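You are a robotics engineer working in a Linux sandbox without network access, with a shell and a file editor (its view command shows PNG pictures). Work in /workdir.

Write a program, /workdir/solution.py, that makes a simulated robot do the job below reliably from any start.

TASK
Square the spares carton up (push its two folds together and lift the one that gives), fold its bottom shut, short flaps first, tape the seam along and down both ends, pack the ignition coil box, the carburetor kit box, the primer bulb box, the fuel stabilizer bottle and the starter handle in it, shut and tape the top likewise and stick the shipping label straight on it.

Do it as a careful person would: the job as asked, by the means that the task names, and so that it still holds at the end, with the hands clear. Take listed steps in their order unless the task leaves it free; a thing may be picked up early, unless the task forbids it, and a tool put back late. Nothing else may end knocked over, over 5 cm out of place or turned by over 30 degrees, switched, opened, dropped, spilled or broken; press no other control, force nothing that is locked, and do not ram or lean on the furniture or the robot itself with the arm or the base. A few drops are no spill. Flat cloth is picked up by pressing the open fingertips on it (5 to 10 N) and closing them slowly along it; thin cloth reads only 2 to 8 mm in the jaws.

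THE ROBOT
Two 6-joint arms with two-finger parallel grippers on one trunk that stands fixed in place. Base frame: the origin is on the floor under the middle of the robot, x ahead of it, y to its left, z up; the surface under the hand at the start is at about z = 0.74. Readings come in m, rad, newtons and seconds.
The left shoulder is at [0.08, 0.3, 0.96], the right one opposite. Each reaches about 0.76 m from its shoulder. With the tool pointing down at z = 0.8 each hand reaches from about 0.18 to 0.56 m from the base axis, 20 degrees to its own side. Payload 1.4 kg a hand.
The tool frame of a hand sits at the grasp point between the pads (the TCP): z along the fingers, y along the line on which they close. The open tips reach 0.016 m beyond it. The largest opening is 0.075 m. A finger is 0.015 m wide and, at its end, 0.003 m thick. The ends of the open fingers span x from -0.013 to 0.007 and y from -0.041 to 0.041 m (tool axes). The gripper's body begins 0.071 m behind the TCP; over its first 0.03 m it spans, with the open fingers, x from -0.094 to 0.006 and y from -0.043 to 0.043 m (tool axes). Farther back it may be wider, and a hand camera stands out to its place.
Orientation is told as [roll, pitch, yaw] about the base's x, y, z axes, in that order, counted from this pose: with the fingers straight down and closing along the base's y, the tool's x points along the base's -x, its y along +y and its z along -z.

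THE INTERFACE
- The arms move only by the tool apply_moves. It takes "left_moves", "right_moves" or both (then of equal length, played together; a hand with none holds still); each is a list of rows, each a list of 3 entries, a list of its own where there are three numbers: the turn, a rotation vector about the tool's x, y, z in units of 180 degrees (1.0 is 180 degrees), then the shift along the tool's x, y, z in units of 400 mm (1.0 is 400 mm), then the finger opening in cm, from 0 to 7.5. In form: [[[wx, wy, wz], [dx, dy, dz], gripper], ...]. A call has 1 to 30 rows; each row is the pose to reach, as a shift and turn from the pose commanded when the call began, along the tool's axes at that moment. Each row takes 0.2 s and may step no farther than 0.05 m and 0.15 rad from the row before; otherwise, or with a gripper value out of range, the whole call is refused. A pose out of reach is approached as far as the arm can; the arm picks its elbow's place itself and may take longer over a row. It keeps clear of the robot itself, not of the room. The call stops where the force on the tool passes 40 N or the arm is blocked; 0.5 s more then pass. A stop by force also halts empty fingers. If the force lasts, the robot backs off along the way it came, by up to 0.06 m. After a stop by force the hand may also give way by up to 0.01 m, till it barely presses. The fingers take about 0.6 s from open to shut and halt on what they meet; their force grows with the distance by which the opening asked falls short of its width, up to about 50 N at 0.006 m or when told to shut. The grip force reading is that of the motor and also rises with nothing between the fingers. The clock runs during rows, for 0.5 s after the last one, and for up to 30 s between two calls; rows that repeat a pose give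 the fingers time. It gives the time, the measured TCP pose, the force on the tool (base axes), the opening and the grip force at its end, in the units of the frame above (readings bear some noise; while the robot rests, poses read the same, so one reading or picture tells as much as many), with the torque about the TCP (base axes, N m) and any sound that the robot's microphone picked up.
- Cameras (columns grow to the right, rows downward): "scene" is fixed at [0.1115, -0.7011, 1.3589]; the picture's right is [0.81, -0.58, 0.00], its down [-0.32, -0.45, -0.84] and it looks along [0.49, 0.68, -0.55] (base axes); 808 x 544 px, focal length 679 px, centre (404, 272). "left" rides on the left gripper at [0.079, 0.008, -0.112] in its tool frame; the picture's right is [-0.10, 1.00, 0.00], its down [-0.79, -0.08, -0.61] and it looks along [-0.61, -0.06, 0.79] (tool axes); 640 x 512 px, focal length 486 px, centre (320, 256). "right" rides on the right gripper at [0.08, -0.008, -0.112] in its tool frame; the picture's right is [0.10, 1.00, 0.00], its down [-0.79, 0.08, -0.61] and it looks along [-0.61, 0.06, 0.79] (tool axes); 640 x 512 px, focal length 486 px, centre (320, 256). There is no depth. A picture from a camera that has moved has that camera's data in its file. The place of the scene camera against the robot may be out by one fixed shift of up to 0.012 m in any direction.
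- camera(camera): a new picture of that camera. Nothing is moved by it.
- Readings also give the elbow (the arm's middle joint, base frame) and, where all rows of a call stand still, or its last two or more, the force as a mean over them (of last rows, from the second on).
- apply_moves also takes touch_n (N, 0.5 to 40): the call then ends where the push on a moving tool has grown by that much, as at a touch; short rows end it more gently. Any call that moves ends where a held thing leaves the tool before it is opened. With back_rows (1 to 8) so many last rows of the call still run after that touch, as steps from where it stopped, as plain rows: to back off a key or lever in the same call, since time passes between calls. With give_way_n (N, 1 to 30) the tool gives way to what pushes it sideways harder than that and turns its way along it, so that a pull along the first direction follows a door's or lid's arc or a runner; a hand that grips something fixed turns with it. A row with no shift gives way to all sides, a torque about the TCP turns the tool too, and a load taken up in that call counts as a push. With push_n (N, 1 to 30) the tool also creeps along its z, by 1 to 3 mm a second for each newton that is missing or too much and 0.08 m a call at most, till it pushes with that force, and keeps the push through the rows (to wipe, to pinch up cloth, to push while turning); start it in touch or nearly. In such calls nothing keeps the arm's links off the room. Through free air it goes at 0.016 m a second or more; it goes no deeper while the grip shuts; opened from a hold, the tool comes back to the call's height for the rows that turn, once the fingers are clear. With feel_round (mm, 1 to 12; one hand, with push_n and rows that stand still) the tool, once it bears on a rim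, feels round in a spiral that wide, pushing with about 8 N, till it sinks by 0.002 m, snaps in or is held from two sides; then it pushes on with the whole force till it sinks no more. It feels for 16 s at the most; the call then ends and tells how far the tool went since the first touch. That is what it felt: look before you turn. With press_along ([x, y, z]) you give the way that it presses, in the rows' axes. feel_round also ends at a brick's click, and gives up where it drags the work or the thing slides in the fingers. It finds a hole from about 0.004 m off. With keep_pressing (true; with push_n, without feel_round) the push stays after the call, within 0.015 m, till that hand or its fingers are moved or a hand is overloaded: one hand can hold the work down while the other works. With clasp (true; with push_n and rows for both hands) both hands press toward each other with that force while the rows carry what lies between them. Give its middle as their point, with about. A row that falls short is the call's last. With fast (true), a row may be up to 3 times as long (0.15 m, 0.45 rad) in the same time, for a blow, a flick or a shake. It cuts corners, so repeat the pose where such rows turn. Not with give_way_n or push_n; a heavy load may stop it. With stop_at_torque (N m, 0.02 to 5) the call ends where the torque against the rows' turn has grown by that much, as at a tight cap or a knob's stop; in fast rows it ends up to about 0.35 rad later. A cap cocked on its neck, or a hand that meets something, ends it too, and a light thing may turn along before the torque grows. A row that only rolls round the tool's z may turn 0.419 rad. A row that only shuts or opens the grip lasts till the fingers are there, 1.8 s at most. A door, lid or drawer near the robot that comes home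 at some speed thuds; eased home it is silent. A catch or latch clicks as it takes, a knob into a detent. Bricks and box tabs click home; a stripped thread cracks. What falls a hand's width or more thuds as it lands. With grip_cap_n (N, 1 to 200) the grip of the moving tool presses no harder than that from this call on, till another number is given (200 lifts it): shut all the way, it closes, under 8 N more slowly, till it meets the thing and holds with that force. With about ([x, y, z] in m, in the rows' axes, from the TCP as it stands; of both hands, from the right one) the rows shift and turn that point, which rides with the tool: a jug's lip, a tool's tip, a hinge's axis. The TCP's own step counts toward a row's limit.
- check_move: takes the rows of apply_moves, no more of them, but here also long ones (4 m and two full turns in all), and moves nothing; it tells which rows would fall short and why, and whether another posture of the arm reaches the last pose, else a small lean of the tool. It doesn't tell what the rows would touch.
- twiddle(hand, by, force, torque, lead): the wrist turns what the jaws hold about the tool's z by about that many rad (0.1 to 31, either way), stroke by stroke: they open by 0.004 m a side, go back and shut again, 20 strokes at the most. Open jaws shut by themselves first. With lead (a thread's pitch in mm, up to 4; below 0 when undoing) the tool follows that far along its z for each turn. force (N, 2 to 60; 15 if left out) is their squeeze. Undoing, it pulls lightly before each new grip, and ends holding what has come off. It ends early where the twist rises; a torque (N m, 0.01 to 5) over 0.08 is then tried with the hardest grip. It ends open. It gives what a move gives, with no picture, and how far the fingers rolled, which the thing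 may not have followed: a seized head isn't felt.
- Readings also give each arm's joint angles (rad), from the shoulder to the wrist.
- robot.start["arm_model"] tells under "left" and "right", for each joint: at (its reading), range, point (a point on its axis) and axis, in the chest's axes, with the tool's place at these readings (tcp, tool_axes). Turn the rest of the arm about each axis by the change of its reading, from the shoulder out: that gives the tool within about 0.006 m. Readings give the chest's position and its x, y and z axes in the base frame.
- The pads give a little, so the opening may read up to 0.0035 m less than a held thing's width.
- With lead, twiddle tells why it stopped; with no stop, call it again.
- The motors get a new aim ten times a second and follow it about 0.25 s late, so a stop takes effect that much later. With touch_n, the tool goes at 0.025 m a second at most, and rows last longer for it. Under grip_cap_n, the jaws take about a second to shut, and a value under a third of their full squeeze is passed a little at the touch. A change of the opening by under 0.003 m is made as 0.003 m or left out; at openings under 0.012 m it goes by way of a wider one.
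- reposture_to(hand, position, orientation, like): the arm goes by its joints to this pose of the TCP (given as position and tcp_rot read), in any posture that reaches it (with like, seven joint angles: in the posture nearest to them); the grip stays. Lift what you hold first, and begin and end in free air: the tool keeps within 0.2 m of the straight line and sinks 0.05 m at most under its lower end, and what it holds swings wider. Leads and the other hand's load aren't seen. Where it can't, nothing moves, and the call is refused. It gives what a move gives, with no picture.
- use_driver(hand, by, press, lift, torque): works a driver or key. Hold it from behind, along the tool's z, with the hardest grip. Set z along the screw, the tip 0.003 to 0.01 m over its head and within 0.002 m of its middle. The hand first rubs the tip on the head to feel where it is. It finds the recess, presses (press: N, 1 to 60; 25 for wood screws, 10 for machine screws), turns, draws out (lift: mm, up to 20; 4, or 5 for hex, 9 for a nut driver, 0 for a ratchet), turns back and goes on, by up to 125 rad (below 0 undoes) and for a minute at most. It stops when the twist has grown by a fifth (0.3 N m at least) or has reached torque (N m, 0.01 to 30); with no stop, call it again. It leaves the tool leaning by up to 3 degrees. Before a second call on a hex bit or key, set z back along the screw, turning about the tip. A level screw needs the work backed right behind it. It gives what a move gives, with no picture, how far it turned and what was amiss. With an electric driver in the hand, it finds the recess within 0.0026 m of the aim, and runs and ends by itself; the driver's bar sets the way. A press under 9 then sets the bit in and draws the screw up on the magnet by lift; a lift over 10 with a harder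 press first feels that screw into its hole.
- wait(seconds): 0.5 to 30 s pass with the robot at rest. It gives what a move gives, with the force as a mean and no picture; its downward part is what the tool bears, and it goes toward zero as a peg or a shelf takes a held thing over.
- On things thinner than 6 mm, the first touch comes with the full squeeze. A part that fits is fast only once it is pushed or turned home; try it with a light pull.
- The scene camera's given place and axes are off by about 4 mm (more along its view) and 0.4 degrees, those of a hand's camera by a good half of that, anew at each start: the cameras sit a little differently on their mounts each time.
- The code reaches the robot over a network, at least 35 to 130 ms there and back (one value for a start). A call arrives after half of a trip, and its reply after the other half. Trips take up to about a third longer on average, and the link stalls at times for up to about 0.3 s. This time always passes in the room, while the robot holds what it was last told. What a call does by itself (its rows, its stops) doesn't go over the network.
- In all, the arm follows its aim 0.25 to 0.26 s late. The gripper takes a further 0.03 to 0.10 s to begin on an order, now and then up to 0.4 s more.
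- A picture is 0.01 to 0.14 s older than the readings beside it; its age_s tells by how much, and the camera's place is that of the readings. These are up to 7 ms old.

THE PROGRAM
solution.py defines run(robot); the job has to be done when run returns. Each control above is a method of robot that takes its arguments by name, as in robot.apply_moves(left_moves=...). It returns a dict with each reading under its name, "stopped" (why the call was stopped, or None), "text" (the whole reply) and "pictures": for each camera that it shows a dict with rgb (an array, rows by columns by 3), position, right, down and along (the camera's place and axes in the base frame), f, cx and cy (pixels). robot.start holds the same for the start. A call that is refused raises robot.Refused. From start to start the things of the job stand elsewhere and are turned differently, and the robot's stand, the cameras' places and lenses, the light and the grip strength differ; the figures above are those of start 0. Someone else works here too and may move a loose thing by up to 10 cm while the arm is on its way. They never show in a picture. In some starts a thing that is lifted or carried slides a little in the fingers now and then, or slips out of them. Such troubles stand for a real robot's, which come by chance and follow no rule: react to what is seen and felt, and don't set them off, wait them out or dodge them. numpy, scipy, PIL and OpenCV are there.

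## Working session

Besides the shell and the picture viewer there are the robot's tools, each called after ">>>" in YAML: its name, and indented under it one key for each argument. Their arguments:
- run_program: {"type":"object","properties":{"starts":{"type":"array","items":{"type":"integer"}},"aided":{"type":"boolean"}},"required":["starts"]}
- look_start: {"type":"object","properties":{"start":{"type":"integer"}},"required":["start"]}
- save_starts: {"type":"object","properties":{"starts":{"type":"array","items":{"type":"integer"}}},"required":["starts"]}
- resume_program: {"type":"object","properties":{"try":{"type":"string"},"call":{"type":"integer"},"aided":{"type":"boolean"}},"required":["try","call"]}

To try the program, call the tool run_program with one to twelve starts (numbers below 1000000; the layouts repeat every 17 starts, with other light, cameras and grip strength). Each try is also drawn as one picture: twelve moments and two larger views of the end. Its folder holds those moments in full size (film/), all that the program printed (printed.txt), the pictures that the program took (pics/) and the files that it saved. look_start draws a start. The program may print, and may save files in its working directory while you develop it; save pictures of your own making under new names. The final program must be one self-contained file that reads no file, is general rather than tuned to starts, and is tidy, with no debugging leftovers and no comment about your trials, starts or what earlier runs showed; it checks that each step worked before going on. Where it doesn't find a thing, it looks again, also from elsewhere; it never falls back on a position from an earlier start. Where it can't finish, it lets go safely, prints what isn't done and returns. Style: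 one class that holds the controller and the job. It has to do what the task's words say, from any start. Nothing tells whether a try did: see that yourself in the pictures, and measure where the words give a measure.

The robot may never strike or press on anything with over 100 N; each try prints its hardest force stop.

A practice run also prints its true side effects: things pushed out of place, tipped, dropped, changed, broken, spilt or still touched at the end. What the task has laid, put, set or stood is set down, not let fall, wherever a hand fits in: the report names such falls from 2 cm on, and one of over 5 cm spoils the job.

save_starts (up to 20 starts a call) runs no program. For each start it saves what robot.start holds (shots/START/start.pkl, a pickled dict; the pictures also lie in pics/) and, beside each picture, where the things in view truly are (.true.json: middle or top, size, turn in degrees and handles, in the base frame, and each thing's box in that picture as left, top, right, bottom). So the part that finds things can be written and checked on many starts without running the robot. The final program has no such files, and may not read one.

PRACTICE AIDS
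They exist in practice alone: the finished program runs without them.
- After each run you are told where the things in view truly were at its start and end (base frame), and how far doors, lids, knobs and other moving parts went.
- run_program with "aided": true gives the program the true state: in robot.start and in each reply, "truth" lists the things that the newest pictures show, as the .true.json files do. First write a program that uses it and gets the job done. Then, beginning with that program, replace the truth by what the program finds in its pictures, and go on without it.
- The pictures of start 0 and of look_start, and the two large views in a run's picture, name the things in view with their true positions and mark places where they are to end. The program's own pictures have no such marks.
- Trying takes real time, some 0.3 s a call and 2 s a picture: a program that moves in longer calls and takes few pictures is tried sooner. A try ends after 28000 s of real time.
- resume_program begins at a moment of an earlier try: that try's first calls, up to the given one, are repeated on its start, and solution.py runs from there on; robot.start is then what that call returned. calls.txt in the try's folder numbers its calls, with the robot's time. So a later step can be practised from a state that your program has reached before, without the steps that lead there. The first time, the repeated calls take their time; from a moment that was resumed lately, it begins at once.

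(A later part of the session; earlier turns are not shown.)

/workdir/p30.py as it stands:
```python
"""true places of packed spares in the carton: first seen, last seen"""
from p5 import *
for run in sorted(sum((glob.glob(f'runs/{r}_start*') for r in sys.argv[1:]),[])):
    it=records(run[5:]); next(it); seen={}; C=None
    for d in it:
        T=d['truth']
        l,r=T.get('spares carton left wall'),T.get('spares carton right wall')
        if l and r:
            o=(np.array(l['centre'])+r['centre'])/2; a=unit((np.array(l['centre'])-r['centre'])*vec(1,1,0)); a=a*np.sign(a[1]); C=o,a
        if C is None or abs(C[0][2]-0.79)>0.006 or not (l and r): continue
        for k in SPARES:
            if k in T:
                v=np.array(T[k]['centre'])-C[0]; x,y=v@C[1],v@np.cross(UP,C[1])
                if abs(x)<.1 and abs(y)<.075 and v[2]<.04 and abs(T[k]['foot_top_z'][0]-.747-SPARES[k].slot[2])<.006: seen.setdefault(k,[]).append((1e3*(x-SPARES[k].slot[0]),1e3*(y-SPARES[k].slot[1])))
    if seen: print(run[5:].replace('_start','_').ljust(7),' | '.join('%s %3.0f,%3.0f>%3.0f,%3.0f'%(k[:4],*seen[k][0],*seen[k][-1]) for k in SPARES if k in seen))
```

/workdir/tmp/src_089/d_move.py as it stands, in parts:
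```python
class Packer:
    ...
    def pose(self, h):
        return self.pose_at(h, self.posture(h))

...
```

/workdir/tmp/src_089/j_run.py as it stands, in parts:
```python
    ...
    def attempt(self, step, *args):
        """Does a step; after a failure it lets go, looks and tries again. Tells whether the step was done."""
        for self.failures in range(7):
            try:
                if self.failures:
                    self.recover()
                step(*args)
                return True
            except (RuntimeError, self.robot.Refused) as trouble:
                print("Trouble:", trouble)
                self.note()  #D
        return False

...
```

```bash
cd /workdir; for d in runs/089_*; do echo "== ${d:14}"; grep "Trouble\|^    at \|Not done\|label seen\|Traceback" $d/log.txt | sed 's/ < attempt:[0-9]*//; s/Trouble: //' | tr '\n' '|' | sed 's/|    at / @/g' | tr '|' '\n' | cut -c1-170 | awk '{k=$0; sub(/#[0-9]+/,"",k); if(k==p){n++}else{if(n)print "   x" n+1; n=0; print}; p=k} END{if(n)print "   x" n+1}'; done > tmp/o1.txt; cat tmp/o1.txt; cat > lt.sh <<'EOF'
#!/bin/bash
# lt.sh RUN : troubles of a run, short
for d in runs/$1_*; do echo "== ${d:14}"; grep "Trouble\|^    at \|Not done\|label seen\|Traceback\|Error" $d/log.txt | sed 's/ < attempt:[0-9]*//; s/Trouble: //; s/; the commanded pose.*//; s/check_holds:[0-9]* < //; s/play:[0-9]* < //g' | tr '\n' '|' | sed 's/|    at / @/g' | tr '|' '\n' | sed 's/:[0-9][0-9]*//g' | cut -c1-150 | awk '{k=$0; sub(/#[0-9]+/,"",k); if(k==p){n++}else{if(n)print "   x" n+1; n=0; print}; p=k} END{if(n)print "   x" n+1}'; done
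EOF
chmod +x lt.sh
```

```text
== 40
   label seen [ 0.0008  0.0031 -0.3351] 1.0 112 -48.0
== 43
the short flaps didn't go down far enough @shut_short:1919 #644
   x6
the long flaps didn't go down @shut_long:1926 #842
the short flaps didn't go down far enough @shut_short:1919 < shut_long:1925 #902
   x6
Not done: folding the top's long flaps, taping the top, labelling the carton, checking the label
== 44
the short flaps didn't go down @shut_short:1917 #282
   x2
   label seen [ 0.0027  0.0011 -0.0616] 0.81 104 -12.0
== 46
the carton didn't come to stand as it should @stand:1791 < open_top:2227 #488
   x7
Not done: standing the carton upright, packing the carburetor kit box, packing the fuel stabilizer bottle, packing the ignition coil box, packing the primer bulb box, pac
== 47
   label seen [-0.0038  0.0009 -2.1961] 1.0 107 -12.0
== 49
the starter handle has slipped out of the right hand @check_holds:772 < play:818 < play:2358 < travel:1020 < put:1361 #812
the starter handle wasn't where it had been @approach:1316 < take:1337 < transfer:1409 < pack:2085 #844
the starter handle isn't to be seen @see:1302 < approach:1313 < take:1337 < transfer:1409 < topple:1530 #870
   x3
the starter handle wasn't where it had been @approach:1316 < take:1337 < transfer:1409 < topple:1530 < bring:1551 #939
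   x2
Not done: packing the starter handle, folding the top's short flaps, folding the top's long flaps, taping the top, labelling the carton, checking the label
== 50
the right hand found no free way @travel:1022 < view:1110 < find_flat_carton:1202 < survey:1235 < begin:2269 #43
the tape gun has slipped out of the right hand @check_holds:772 < play:818 < play:2358 < move:845 < nudge:862 #268
the fuel stabilizer bottle has slipped out of the left hand @check_holds:772 < play:818 < play:2358 < travel:1020 < put:1361 #483
the starter handle has slipped out of the left hand @check_holds:772 < play:818 < play:2358 < travel:1020 < put:1361 #641
   label seen [ 0.0014  0.0019 -0.199 ] 1.0 106 -9.0
== 51
the ignition coil box has slipped out of the left hand @check_holds:772 < play:818 < play:2358 < travel:1020 < put:1361 #556
   label seen [ 0.      0.0037 -1.4391] 1.0 107 -13.0
== 53
the right hand found no free way @travel:1022 < lay_label:2181 < label:2211 #865
   label seen [-0.0049 -0.0003  0.2319] 1.0 106 -11.0
== 56
stopped in row 7 (left hand): the force on the tool passed its limit at 40 N (the readings are from after the stop); the commanded pose is now the measured one @move:846 
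the primer bulb box wasn't where it had been @approach:1316 < take:1337 < transfer:1409 < pack:2085 #590
the primer bulb box wasn't where it had been @approach:1316 < take:1337 < transfer:1409 < topple:1530 < bring:1551 #609
the right hand found no free way @travel:1022 < lay_label:2181 < label:2211 #882
   x2
   label seen [ 0.0102  0.0014 -0.827 ] 0.89 103 -9.0
== 58
   label seen [ 0.0044 -0.0042 -1.4594] 1.0 107 -61.0
== 66
the tape has a gap, or doesn't hold the flaps down @tape:1955 #584
   x2
the starter handle wasn't gripped as it should be @take:1351 < transfer:1409 < pack:2085 #1024
the tape has a gap, or doesn't hold the flaps down @tape:1955 #1225
   x4
   label seen [  0.0106  -0.0038 -19.1915] 1.0 107 -79.0
the label doesn't lie straight on the carton @check_label:2222 #1660
   label seen [  0.0109  -0.0004 -18.0079] 1.0 109 -79.0
the label doesn't lie straight on the carton @check_label:2222 #1678
   label seen [  0.0114  -0.0032 -18.0204] 0.94 109 -79.0
the label doesn't lie straight on the carton @check_label:2222 #1696
   label seen [  0.0099  -0.0014 -18.005 ] 1.0 112 -79.0
the label doesn't lie straight on the carton @check_label:2222 #1714
   label seen [  0.0109  -0.0023 -18.5613] 1.0 107 -79.0
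the label doesn't lie straight on the carton @check_label:2222 #1732
   label seen [  0.0118   0.0006 -17.6362] 0.86 113 -79.0
the label doesn't lie straight on the carton @check_label:2222 #1750
   label seen [  0.0123   0.0001 -16.7561] 0.8 104 -79.0
the label doesn't lie straight on the carton @check_label:2222 #1768
Not done: checking the label
```

```bash
cd /workdir && wc -l src/*.py && ls runs | tail -20
```

```text
   211 src/a_geo.py
   218 src/b_things.py
   242 src/c_see.py
   376 src/d_move.py
   283 src/e_look.py
   270 src/f_arrange.py
   104 src/f_square.py
   222 src/g_job.py
   140 src/h_tape.py
   156 src/i_pack.py
    67 src/j_run.py
   114 src/z_dev.py
  2403 total
084_start41
084_start42
084_start45
084_start48
085_start33
086_start33
087_start33
088_start36
089_start40
089_start43
089_start44
089_start46
089_start47
089_start49
089_start50
089_start51
089_start53
089_start56
089_start58
089_start66
```

```bash
cd /workdir && ./lt.sh 089 2>&1 | head -120; python3 p30.py 089 2>&1 | tail -30
```

```text
== 40
   label seen [ 0.0008  0.0031 -0.3351] 1.0 112 -48.0
== 43
the short flaps didn't go down far enough @shut_short #644
   x6
the long flaps didn't go down @shut_long #842
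the short flaps didn't go down far enough @shut_short < shut_long #902
   x6
Not done: folding the top's long flaps, taping the top, labelling the carton, checking the label
== 44
the short flaps didn't go down @shut_short #282
   x2
   label seen [ 0.0027  0.0011 -0.0616] 0.81 104 -12.0
== 46
the carton didn't come to stand as it should @stand < open_top #488
   x7
Not done: standing the carton upright, packing the carburetor kit box, packing the fuel stabilizer bottle, packing the ignition coil box, packing the 
== 47
   label seen [-0.0038  0.0009 -2.1961] 1.0 107 -12.0
== 49
the starter handle has slipped out of the right hand @travel < put #812
the starter handle wasn't where it had been @approach < take < transfer < pack #844
the starter handle isn't to be seen @see < approach < take < transfer < topple #870
   x3
the starter handle wasn't where it had been @approach < take < transfer < topple < bring #939
   x2
Not done: packing the starter handle, folding the top's short flaps, folding the top's long flaps, taping the top, labelling the carton, checking the 
== 50
the right hand found no free way @travel < view < find_flat_carton < survey < begin #43
the tape gun has slipped out of the right hand @move < nudge #268
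the fuel stabilizer bottle has slipped out of the left hand @travel < put #483
the starter handle has slipped out of the left hand @travel < put #641
   label seen [ 0.0014  0.0019 -0.199 ] 1.0 106 -9.0
== 51
the ignition coil box has slipped out of the left hand @travel < put #556
   label seen [ 0.      0.0037 -1.4391] 1.0 107 -13.0
== 53
the right hand found no free way @travel < lay_label < label #865
   label seen [-0.0049 -0.0003  0.2319] 1.0 106 -11.0
== 56
stopped in row 7 (left hand): the force on the tool passed its limit at 40 N (the readings are from after the stop) @move < square < square_up #164
the primer bulb box wasn't where it had been @approach < take < transfer < pack #590
the primer bulb box wasn't where it had been @approach < take < transfer < topple < bring #609
the right hand found no free way @travel < lay_label < label #882
   x2
   label seen [ 0.0102  0.0014 -0.827 ] 0.89 103 -9.0
== 58
   label seen [ 0.0044 -0.0042 -1.4594] 1.0 107 -61.0
== 66
the tape has a gap, or doesn't hold the flaps down @tape #584
   x2
the starter handle wasn't gripped as it should be @take < transfer < pack #1024
the tape has a gap, or doesn't hold the flaps down @tape #1225
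   x4
   label seen [  0.0106  -0.0038 -19.1915] 1.0 107 -79.0
the label doesn't lie straight on the carton @check_label #1660
   label seen [  0.0109  -0.0004 -18.0079] 1.0 109 -79.0
the label doesn't lie straight on the carton @check_label #1678
   label seen [  0.0114  -0.0032 -18.0204] 0.94 109 -79.0
the label doesn't lie straight on the carton @check_label #1696
   label seen [  0.0099  -0.0014 -18.005 ] 1.0 112 -79.0
the label doesn't lie straight on the carton @check_label #1714
   label seen [  0.0109  -0.0023 -18.5613] 1.0 107 -79.0
the label doesn't lie straight on the carton @check_label #1732
   label seen [  0.0118   0.0006 -17.6362] 0.86 113 -79.0
the label doesn't lie straight on the carton @check_label #1750
   label seen [  0.0123   0.0001 -16.7561] 0.8 104 -79.0
the label doesn't lie straight on the carton @check_label #1768
Not done: checking the label
089_40  carb   0,  3> -0,  3 | fuel   2,  6>  2,  6 | igni   1, -2>  1, -2 | prim  -1,  3> -1,  2 | star   7, -1>  7, -1
089_43  carb   2,  2>  3,  3 | fuel   2,  2>  4, -2 | igni  16, -6> 10, -7 | prim   1,  4>  2, -0 | star   7, -6>  0, -6
089_44  carb  -1,  4> -2,  4 | fuel  -1,  7>  0,  6 | igni  -1, -4>  1, -3 | prim  -1,  5> -1,  5 | star   4,  2>  4,  1
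089_47  carb   1,  3>  1,  2 | fuel  -4, -3> -4, -3 | igni   1, -2> -0, -2 | prim   1,  8>  1,  7 | star  -2,  0> -1,  0
089_49  carb  -3,  2> -2,  2 | fuel  -2,  0> -2,  0 | igni  -3, -2> -3, -2 | prim  -3,  4> -3,  4
089_50  carb   3,  2>  3,  2 | fuel   2,  6>  3,  6 | igni   3, -5>  4, -5 | prim  -2,  5> -2,  4 | star   1, -2>  1, -2
089_51  carb  -2,  4> -1,  4 | fuel   1,  3>  3,  1 | igni   1, -1>  1, -2 | prim   1,  4>  2,  3 | star  -1, -3> -0, -3
089_53  carb  -2,  3> -2,  3 | fuel  -0,  0>  1,  1 | igni  -1, -1> -0, -1 | prim  -2,  4> -2,  4 | star   2,  1>  3,  1
089_56  carb  -2,  3> -3,  4 | fuel  -1,  2> -1,  2 | igni  -1,  0> -1, -0 | prim  -3,  4> -4,  4 | star   6, -0>  7, -0
089_58  carb   6,  6>  6,  5 | fuel   3,  4>  3,  4 | igni   3, -5>  3, -4 | prim   1,  3>  1,  3 | star   3,  0>  3, -0
089_66  carb  -1,  3> -2,  4 | fuel   2,  2>  2,  2 | igni   1, -2>  1, -2 | prim  -0, -0> -1, -0 | star  -1, -0> -1,  0
```

```bash
cd /workdir && cat src/b_things.py src/j_run.py
```

```text
# ---------------------------------------------------------------- the things of the job

LENGTH, WIDTH, HEIGHT, CARD, FLAP = 0.21, 0.15, 0.096, 0.0035, 0.075
FLAT = vec((LENGTH + WIDTH) / 2 + CARD, HEIGHT / 2 + FLAP, 1)
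BOTTOM, TOP = 0, 1
LONG, SHORT = (0, 2), (1, 3)
CREASE = (0.3, 0.23)
FURNITURE = [(vec(0.5, 0, TABLE - 0.05), np.eye(3), vec(0.6, 0.9, 0.05)),
             (vec(0.05, 0, 0.8), np.eye(3), vec(0.125, 0.445, 0.065)),
             (vec(0, 0, 1.3), np.eye(3), vec(0.05, 0.05, 0.5))]

# The tape gun as it lies on its side: x from the handle to the roller, z up from the table. The roller's middle is
# given as it sags when the gun is held by its handle.
ROLLER, ROLLER_RADIUS = vec(0.1425, -0.048, 0.024), 0.012
ROLL, HANDLE = vec(0.039, 0.008, 0.031), vec(-0.0875, -0.0185, 0.0285)
GUN_BOXES = [(HANDLE, np.eye(3), vec(0.066, 0.011, 0.017)), (ROLL, np.eye(3), vec(0.05, 0.05, 0.027)),
             (vec(0.115, -0.027, 0.028), about(UP, -40), vec(0.047, 0.017, 0.028))]
GUN_BALLS = np.array([(*(HANDLE + x * X), 0.018) for x in (-0.05, -0.02, 0.01, 0.04)]
                     + [(*(ROLL + 0.036 * level(a) + z * UP), 0.018) for a in range(0, 360, 45) for z in (-0.012, 0.012)]
                     + [(*(ROLLER + vec(x, y, z)), 0.012) for x, y in ((0, 0), (-0.022, 0.016), (-0.045, 0.025))
                        for z in (-0.011, 0.007, 0.021)])
GUN_GRASP = vec(-0.04, -0.0185, 0.023), np.diag([1.0, -1.0, -1.0])

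# How far the roller goes down the ends and how near to an edge, how hard it presses, and how the gun's nose
# leads (degrees) at places along the seam.
LEGS, BRINK, ROLLER_FORCE = 0.046, 0.01, 5.5
LEANS = [-0.1, -0.02, 0.1, 0.12], [0, -5, -44, -48]


def make_spare(size, slot, stretch, width):
    size = vec(*size)
    balls = np.c_[CUBE[1::3] * (size - size[2]) / 2 + size[2] / 2 * UP, np.full(9, size[2] / 2 + 0.002)]
    return SimpleNamespace(size=size, slot=vec(*slot), stretch=stretch, width=width, squeeze=15, weight=0.7,
                           middle=size[2] / 2 * UP, balls=balls)


# The spares in the order of packing: the size (the jaws close along y), the place on the carton's floor (along,
# across, up), and the stretch of x and the width at which to grip. What is tall goes to the middle, so that the
# short flaps can be creased down into the carton.
SPARES = {"carburetor kit box": make_spare((0.075, 0.048, 0.024), (-0.045, -0.032, 0), (-0.024, 0.024), 0.048),
          "fuel stabilizer bottle": make_spare((0.088, 0.044, 0.026), (0.046, -0.032, 0), (-0.026, 0.006), 0.044),
          "ignition coil box": make_spare((0.085, 0.052, 0.036), (0, 0.031, 0), (-0.02, 0.02), 0.052),
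          "primer bulb box": make_spare((0.05, 0.04, 0.032), (0, -0.039, 0.026), (-0.008, 0.008), 0.04),
          "starter handle": make_spare((0.044, 0.078, 0.02), (0, 0.029, 0.036), (0.01, 0.01), 0.026)}
WARES = SPARES | {"tape gun": SimpleNamespace(width=0.023, squeeze=200, weight=4.5, middle=vec(0.022, -0.006, 0.028), balls=GUN_BALLS)}

# The label's feeder has its front toward -y, and the label juts out over it. A label that is held droops by so many degrees.
LABEL, LABEL_END, PEEL = vec(0.076, 0.114, 0), vec(0, -0.083, 0.075), vec(0, -0.072, 0.054)
FEEDER_EDGE, LABEL_ASIDE, DROOP = vec(0, -0.06, 0.074), 0.028, 14
LABEL_BOX = (LABEL_END + LABEL[1] / 2 * Y, np.eye(3), LABEL / 2 + 0.0002 * UP)
SHAPES = {name: [(spare.size[2] / 2 * UP, np.eye(3), spare.size / 2)] for name, spare in SPARES.items()}
SHAPES["starter handle"] = [(vec(-0.012, 0, 0.01), np.eye(3), vec(0.01, 0.039, 0.01)),
                            (vec(0.01, 0, 0.01), np.eye(3), vec(0.012, 0.0105, 0.008))]
SHAPES["tape gun"] = GUN_BOXES
SHAPES["label feeder"] = [(0.0375 * UP, np.eye(3), vec(0.06, 0.059, 0.0375)), LABEL_BOX]
SHAPES["label"] = [LABEL_BOX]
SHAPES["leaflet"] = [(vec(0, -0.048, 0.133), about(X, 70), vec(0.21, 0.141, 0.003)),
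                     (vec(0, 0.03, 0.09), np.eye(3), vec(0.15, 0.065, 0.09))]
SHAPES["unknown"] = [(vec(0.3, 0, 0.8), np.eye(3), vec(0.8, 0.9, 0.05)), (vec(0.7, 0, 0.8), np.eye(3), vec(0.36, 0.9, 0.2))]


def disc(centre, radius, half_height):
    return [(centre, about(UP, a), vec(radius * cos(11), radius * sin(15), half_height)) for a in range(0, 180, 30)]


# What the things look like: their parts, each with its colours. The first colour tells the thing from the others.
LOOKS = {name: [([(*SHAPES[name][0][:2], SHAPES[name][0][2] - 0.0006)], key + " grey white")]
         for name, key in zip(SPARES, ("green", "red", "blue", "orange card", "dark"))}
LOOKS["fuel stabilizer bottle"] = [([(vec(-0.01, 0, 0.013), np.eye(3), vec(0.0335, 0.0215, 0.0105)),
                                     (vec(0.0335, 0, 0.013), np.eye(3), vec(0.0095, 0.0087, 0.008))], "red grey white"),
                                   ([(vec(-0.01, 0, 0.025), np.eye(3), vec(0.0245, 0.0137, 0.001))], "white")]
LOOKS["starter handle"] = [([(vec(-0.012, 0, 0.0115), np.eye(3), vec(0.0085, 0.0365, 0.005))]
                            + [(vec(0.008, s * 0.005, 0.011), about(UP, -s * 17), vec(0.012, 0.005, 0.005)) for s in (-1, 1)], "dark")]
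LOOKS["leaflet"] = [(SHAPES["leaflet"][:1], "white card")]
LOOKS["label feeder"] = [([(vec(0, 0.003, 0.0365), np.eye(3), vec(0.0575, 0.053, 0.036)), LABEL_BOX], "dark grey white"),
                         ([LABEL_BOX], "white")]
LOOKS["tape gun"] = [([(HANDLE, np.eye(3), vec(0.065, 0.01, 0.015))], "red"), (disc(ROLL, 0.053, 0.024), "card red orange")]
LOOKS["label"] = [([LABEL_BOX], "white")]
ON_TABLE = ["tape gun", "label feeder", "leaflet", *list(SPARES)[::-1]]


def make_thing(origin, axes):
    return SimpleNamespace(origin=origin, axes=axes)


def make_carton(origin, axes, skew=90.0):
    """A carton: x along it, z to its top, the front wall at +y. Flaps: bottom and top of front, right, back, left."""
    return SimpleNamespace(origin=origin, axes=axes, skew=skew, flaps=np.zeros((2, 4)), taped=())


def altered(thing, **changes):
    return SimpleNamespace(**{**vars(thing), **changes})


def shifted(thing, change):
    """The thing, shifted by x, y and turned about the upright by so many degrees."""
    return altered(thing, origin=thing.origin + vec(*change[:2], 0), axes=about(UP, change[2]) @ thing.axes)


def bent(carton, end, flaps, angle):
    angles = carton.flaps.copy()
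    angles[end, list(flaps)] = angle
    return altered(carton, flaps=angles)


def walls(carton):
    """For each wall: its middle, the direction along it, the direction into the carton and half its length."""
    rise = WIDTH * vec(cos(carton.skew), -sin(carton.skew), 0)
    a, b = -LENGTH / 2 * X, LENGTH / 2 * X
    corners = carton.origin + (np.array([a, b, b + rise, a + rise, a]) - rise / 2) @ carton.axes.T
    along = unit(np.diff(corners, axis=0))
    inward = np.cross(along, carton.axes[:, 2])
    return (corners[:-1] + corners[1:]) / 2 - inward * CARD / 2, along, inward, vec(LENGTH, WIDTH, LENGTH, WIDTH) / 2


def flap_frame(carton, end, wall, angle):
    """A flap's hinge, the direction from there to its edge, and its outer face's normal."""
    middle, _, inward, _ = walls(carton)
    out = (2 * end - 1) * carton.axes[:, 2]
    hinge = middle[wall] + out * (HEIGHT / 2 - CARD * (wall % 2))
    return hinge, out * cos(angle) + inward[wall] * sin(angle), out * sin(angle) - inward[wall] * cos(angle)


def panels(carton):
    """The four walls, the four bottom flaps and the four top flaps as boxes."""
    middle, along, inward, half = walls(carton)
    z, rim = carton.axes[:, 2], HEIGHT / 2 - CARD * (np.arange(4) % 2)
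    boxes = [(middle[i], np.stack([along[i], z, inward[i]], 1), vec(half[i], rim[i], CARD / 2)) for i in range(4)]
    for end, i in product((BOTTOM, TOP), range(4)):
        out, c, s = (2 * end - 1) * z, cos(carton.flaps[end, i]), sin(carton.flaps[end, i])
        edge = out * c + inward[i] * s
        boxes.append((middle[i] + out * rim[i] + edge * FLAP / 2, np.stack([along[i], edge, out * s - inward[i] * c], 1),
                      vec(half[i] - 0.003, FLAP / 2, CARD / 2)))
    return boxes


def lowest(boxes):
    return min(c[2] - np.abs(R[2]) @ half for c, R, half in boxes)


def standing(carton, **changes):
    """The carton, changed, at the height at which it rests on the table."""
    carton = altered(carton, **changes)
    return altered(carton, origin=carton.origin + (TABLE - lowest(panels(carton))) * UP)


def flat_carton(x, y, bearing):
    """The carton as it lies flat on its front wall; the fold that gives points along the bearing."""
    return standing(make_carton(vec(x, y, 0), about(UP, bearing) @ about(X, -90), 2.0))


def opened(carton, skew):
    """The carton with its walls at this angle and its front wall where it was."""
    return altered(carton, skew=skew, origin=carton.origin + walls(carton)[0][0] - walls(altered(carton, skew=skew))[0][0])


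def parts_of(name, thing):
    """What a thing looks like where it is: boxes and their colours."""
    if name == "carton":
        return [(panels(thing), "card")]
    return [(moved(boxes, thing.origin, thing.axes), colours) for boxes, colours in LOOKS[name]]


def lying(name, spot, axes, floor=TABLE):
    """A thing that is turned so and rests on a floor, with its origin over the spot."""
    return make_thing(vec(*spot[:2], floor - lowest(moved(SHAPES[name], ZERO, axes))), axes)


def twins(name, thing):
    """The poses in which a spare looks much as in this one."""
    flipped = altered(thing, origin=thing.origin + thing.axes @ (-0.024 * X * (name == "starter handle")))
    return [shifted(thing, (0, 0, 90)), shifted(flipped, (0, 0, 180))] * bool(name in SPARES and thing.axes[2, 2] > 0.5)


def apart(a, b):
    """How far two poses of a small thing differ."""
    return norm(a.origin - b.origin) + 0.04 * norm(rotvec_of(a.axes.T @ b.axes))


def gripping(thing, grasp):
    """The tool's pose for a grasp, which is its place and axes in the thing's own."""
    return thing.origin + thing.axes @ grasp[0], thing.axes @ grasp[1]


def jaw_width(name, grasp):
    """How wide a thing is between the jaws."""
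    return SPARES[name].size[2] if abs(grasp[1][2, 1]) > 0.5 else WARES[name].width


def seam(carton, toward=150):
    """The middle of the carton's upper face, and the direction along it."""
    along = level(heading(carton.axes[:, 0]))
    return carton.origin + (HEIGHT + CARD) / 2 * UP, along * np.sign(along @ level(toward))


def tape_way(carton):
    """The roller's way up one end, along the seam and down the other: on each face its first and last spot, and the normal."""
    top, along = seam(carton)
    first, last = top - (LENGTH / 2 + CARD) * along, top + (LENGTH / 2 + CARD) * along
    return [(first - LEGS * UP, first - BRINK * UP, -along), (first + BRINK * along, last - BRINK * along, UP),
            (last - BRINK * UP, last - LEGS * UP, along)]


def gun_pose(grasp, carton, spot, normal, gap=0.0, lean=None):
    """The tool pose that puts the roller over a spot of the carton, with the gun's nose leading by lean degrees."""
    (top, along), roller = seam(carton), spot + (ROLLER_RADIUS + gap) * normal
    lean = np.interp((roller - top) @ along, *LEANS) if lean is None else lean
    axes = frame(np.cross(UP, along), along * sin(lean) - UP * cos(lean))
    return gripping(make_thing(roller - axes @ ROLLER, axes), grasp)


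def gun_poses(grasp, carton):
    """Tool poses all along the tape's way."""
    way = tape_way(carton)
    return [gun_pose(grasp, carton, way[0][0], way[0][2], 0.01)] + [
        gun_pose(grasp, carton, spot, normal) for first, last, normal in way for spot in np.linspace(first, last, 5 if normal[2] else 2)]

    # ------------------------------------------------------------ the whole job

    def open_top(self):
        self.stand(TOP, self.across)
        self.splay(TOP, SHORT, -80)

    def let_go(self):
        """Takes the hands off what they touch, and sets down what they hold where it came from."""
        self.move({h: [(*self.pose(h), None, ZERO)] for h in HANDS}, speed=0.05, strict=False)
        for h in HANDS:
            self.back_off(h)
        for h, hand in self.hand.items():
            if hand.load in WARES:
                self.put(h, self.homes[hand.load])

    def recover(self):
        """Lets go, and looks at the carton and for what has fallen. What fell over the carton and isn't beside it lies in it."""
        self.let_go()
        if self.across:
            self.see_carton()
        if self.astray:
            name, h = self.astray
            try:
                self.see(name, h)
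            except RuntimeError:
                if name not in SPARES or not self.packed(name):
                    raise
            if name in SPARES:
                self.homes.pop(name, None)
            self.astray = None

    def attempt(self, step, *args):
        """Does a step; after a failure it lets go, looks and tries again. Tells whether the step was done."""
        for self.failures in range(7):
            try:
                if self.failures:
                    self.recover()
                step(*args)
                return True
            except (RuntimeError, self.robot.Refused) as trouble:
                print("Trouble:", trouble)
                self.note()  #D
        return False

    def begin(self):
        self.survey()
        self.choose_places()

    def steps(self):
        def shut(end, name):
            return [(f"folding the {name}'s short flaps", self.shut_short, end),
                    (f"folding the {name}'s long flaps", self.shut_long, end), (f"taping the {name}", self.tape, end)]

        return [("finding the things", self.begin), ("squaring the carton up", self.square_up), *shut(BOTTOM, "bottom"),
                ("standing the carton upright", self.open_top), *[(f"packing the {name}", self.pack, name) for name in SPARES],
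                *shut(TOP, "top"), ("labelling the carton", self.label), ("checking the label", self.check_label)]

    def work(self, steps):
        while steps and self.attempt(*steps[0][1:]):
            self.mark(steps[0][0])  #D
            steps = steps[1:]
        if steps:
            self.attempt(self.let_go)
            print("Not done:", ", ".join(step[0] for step in steps))
        for h in HANDS:
            self.attempt(self.park, h)
```

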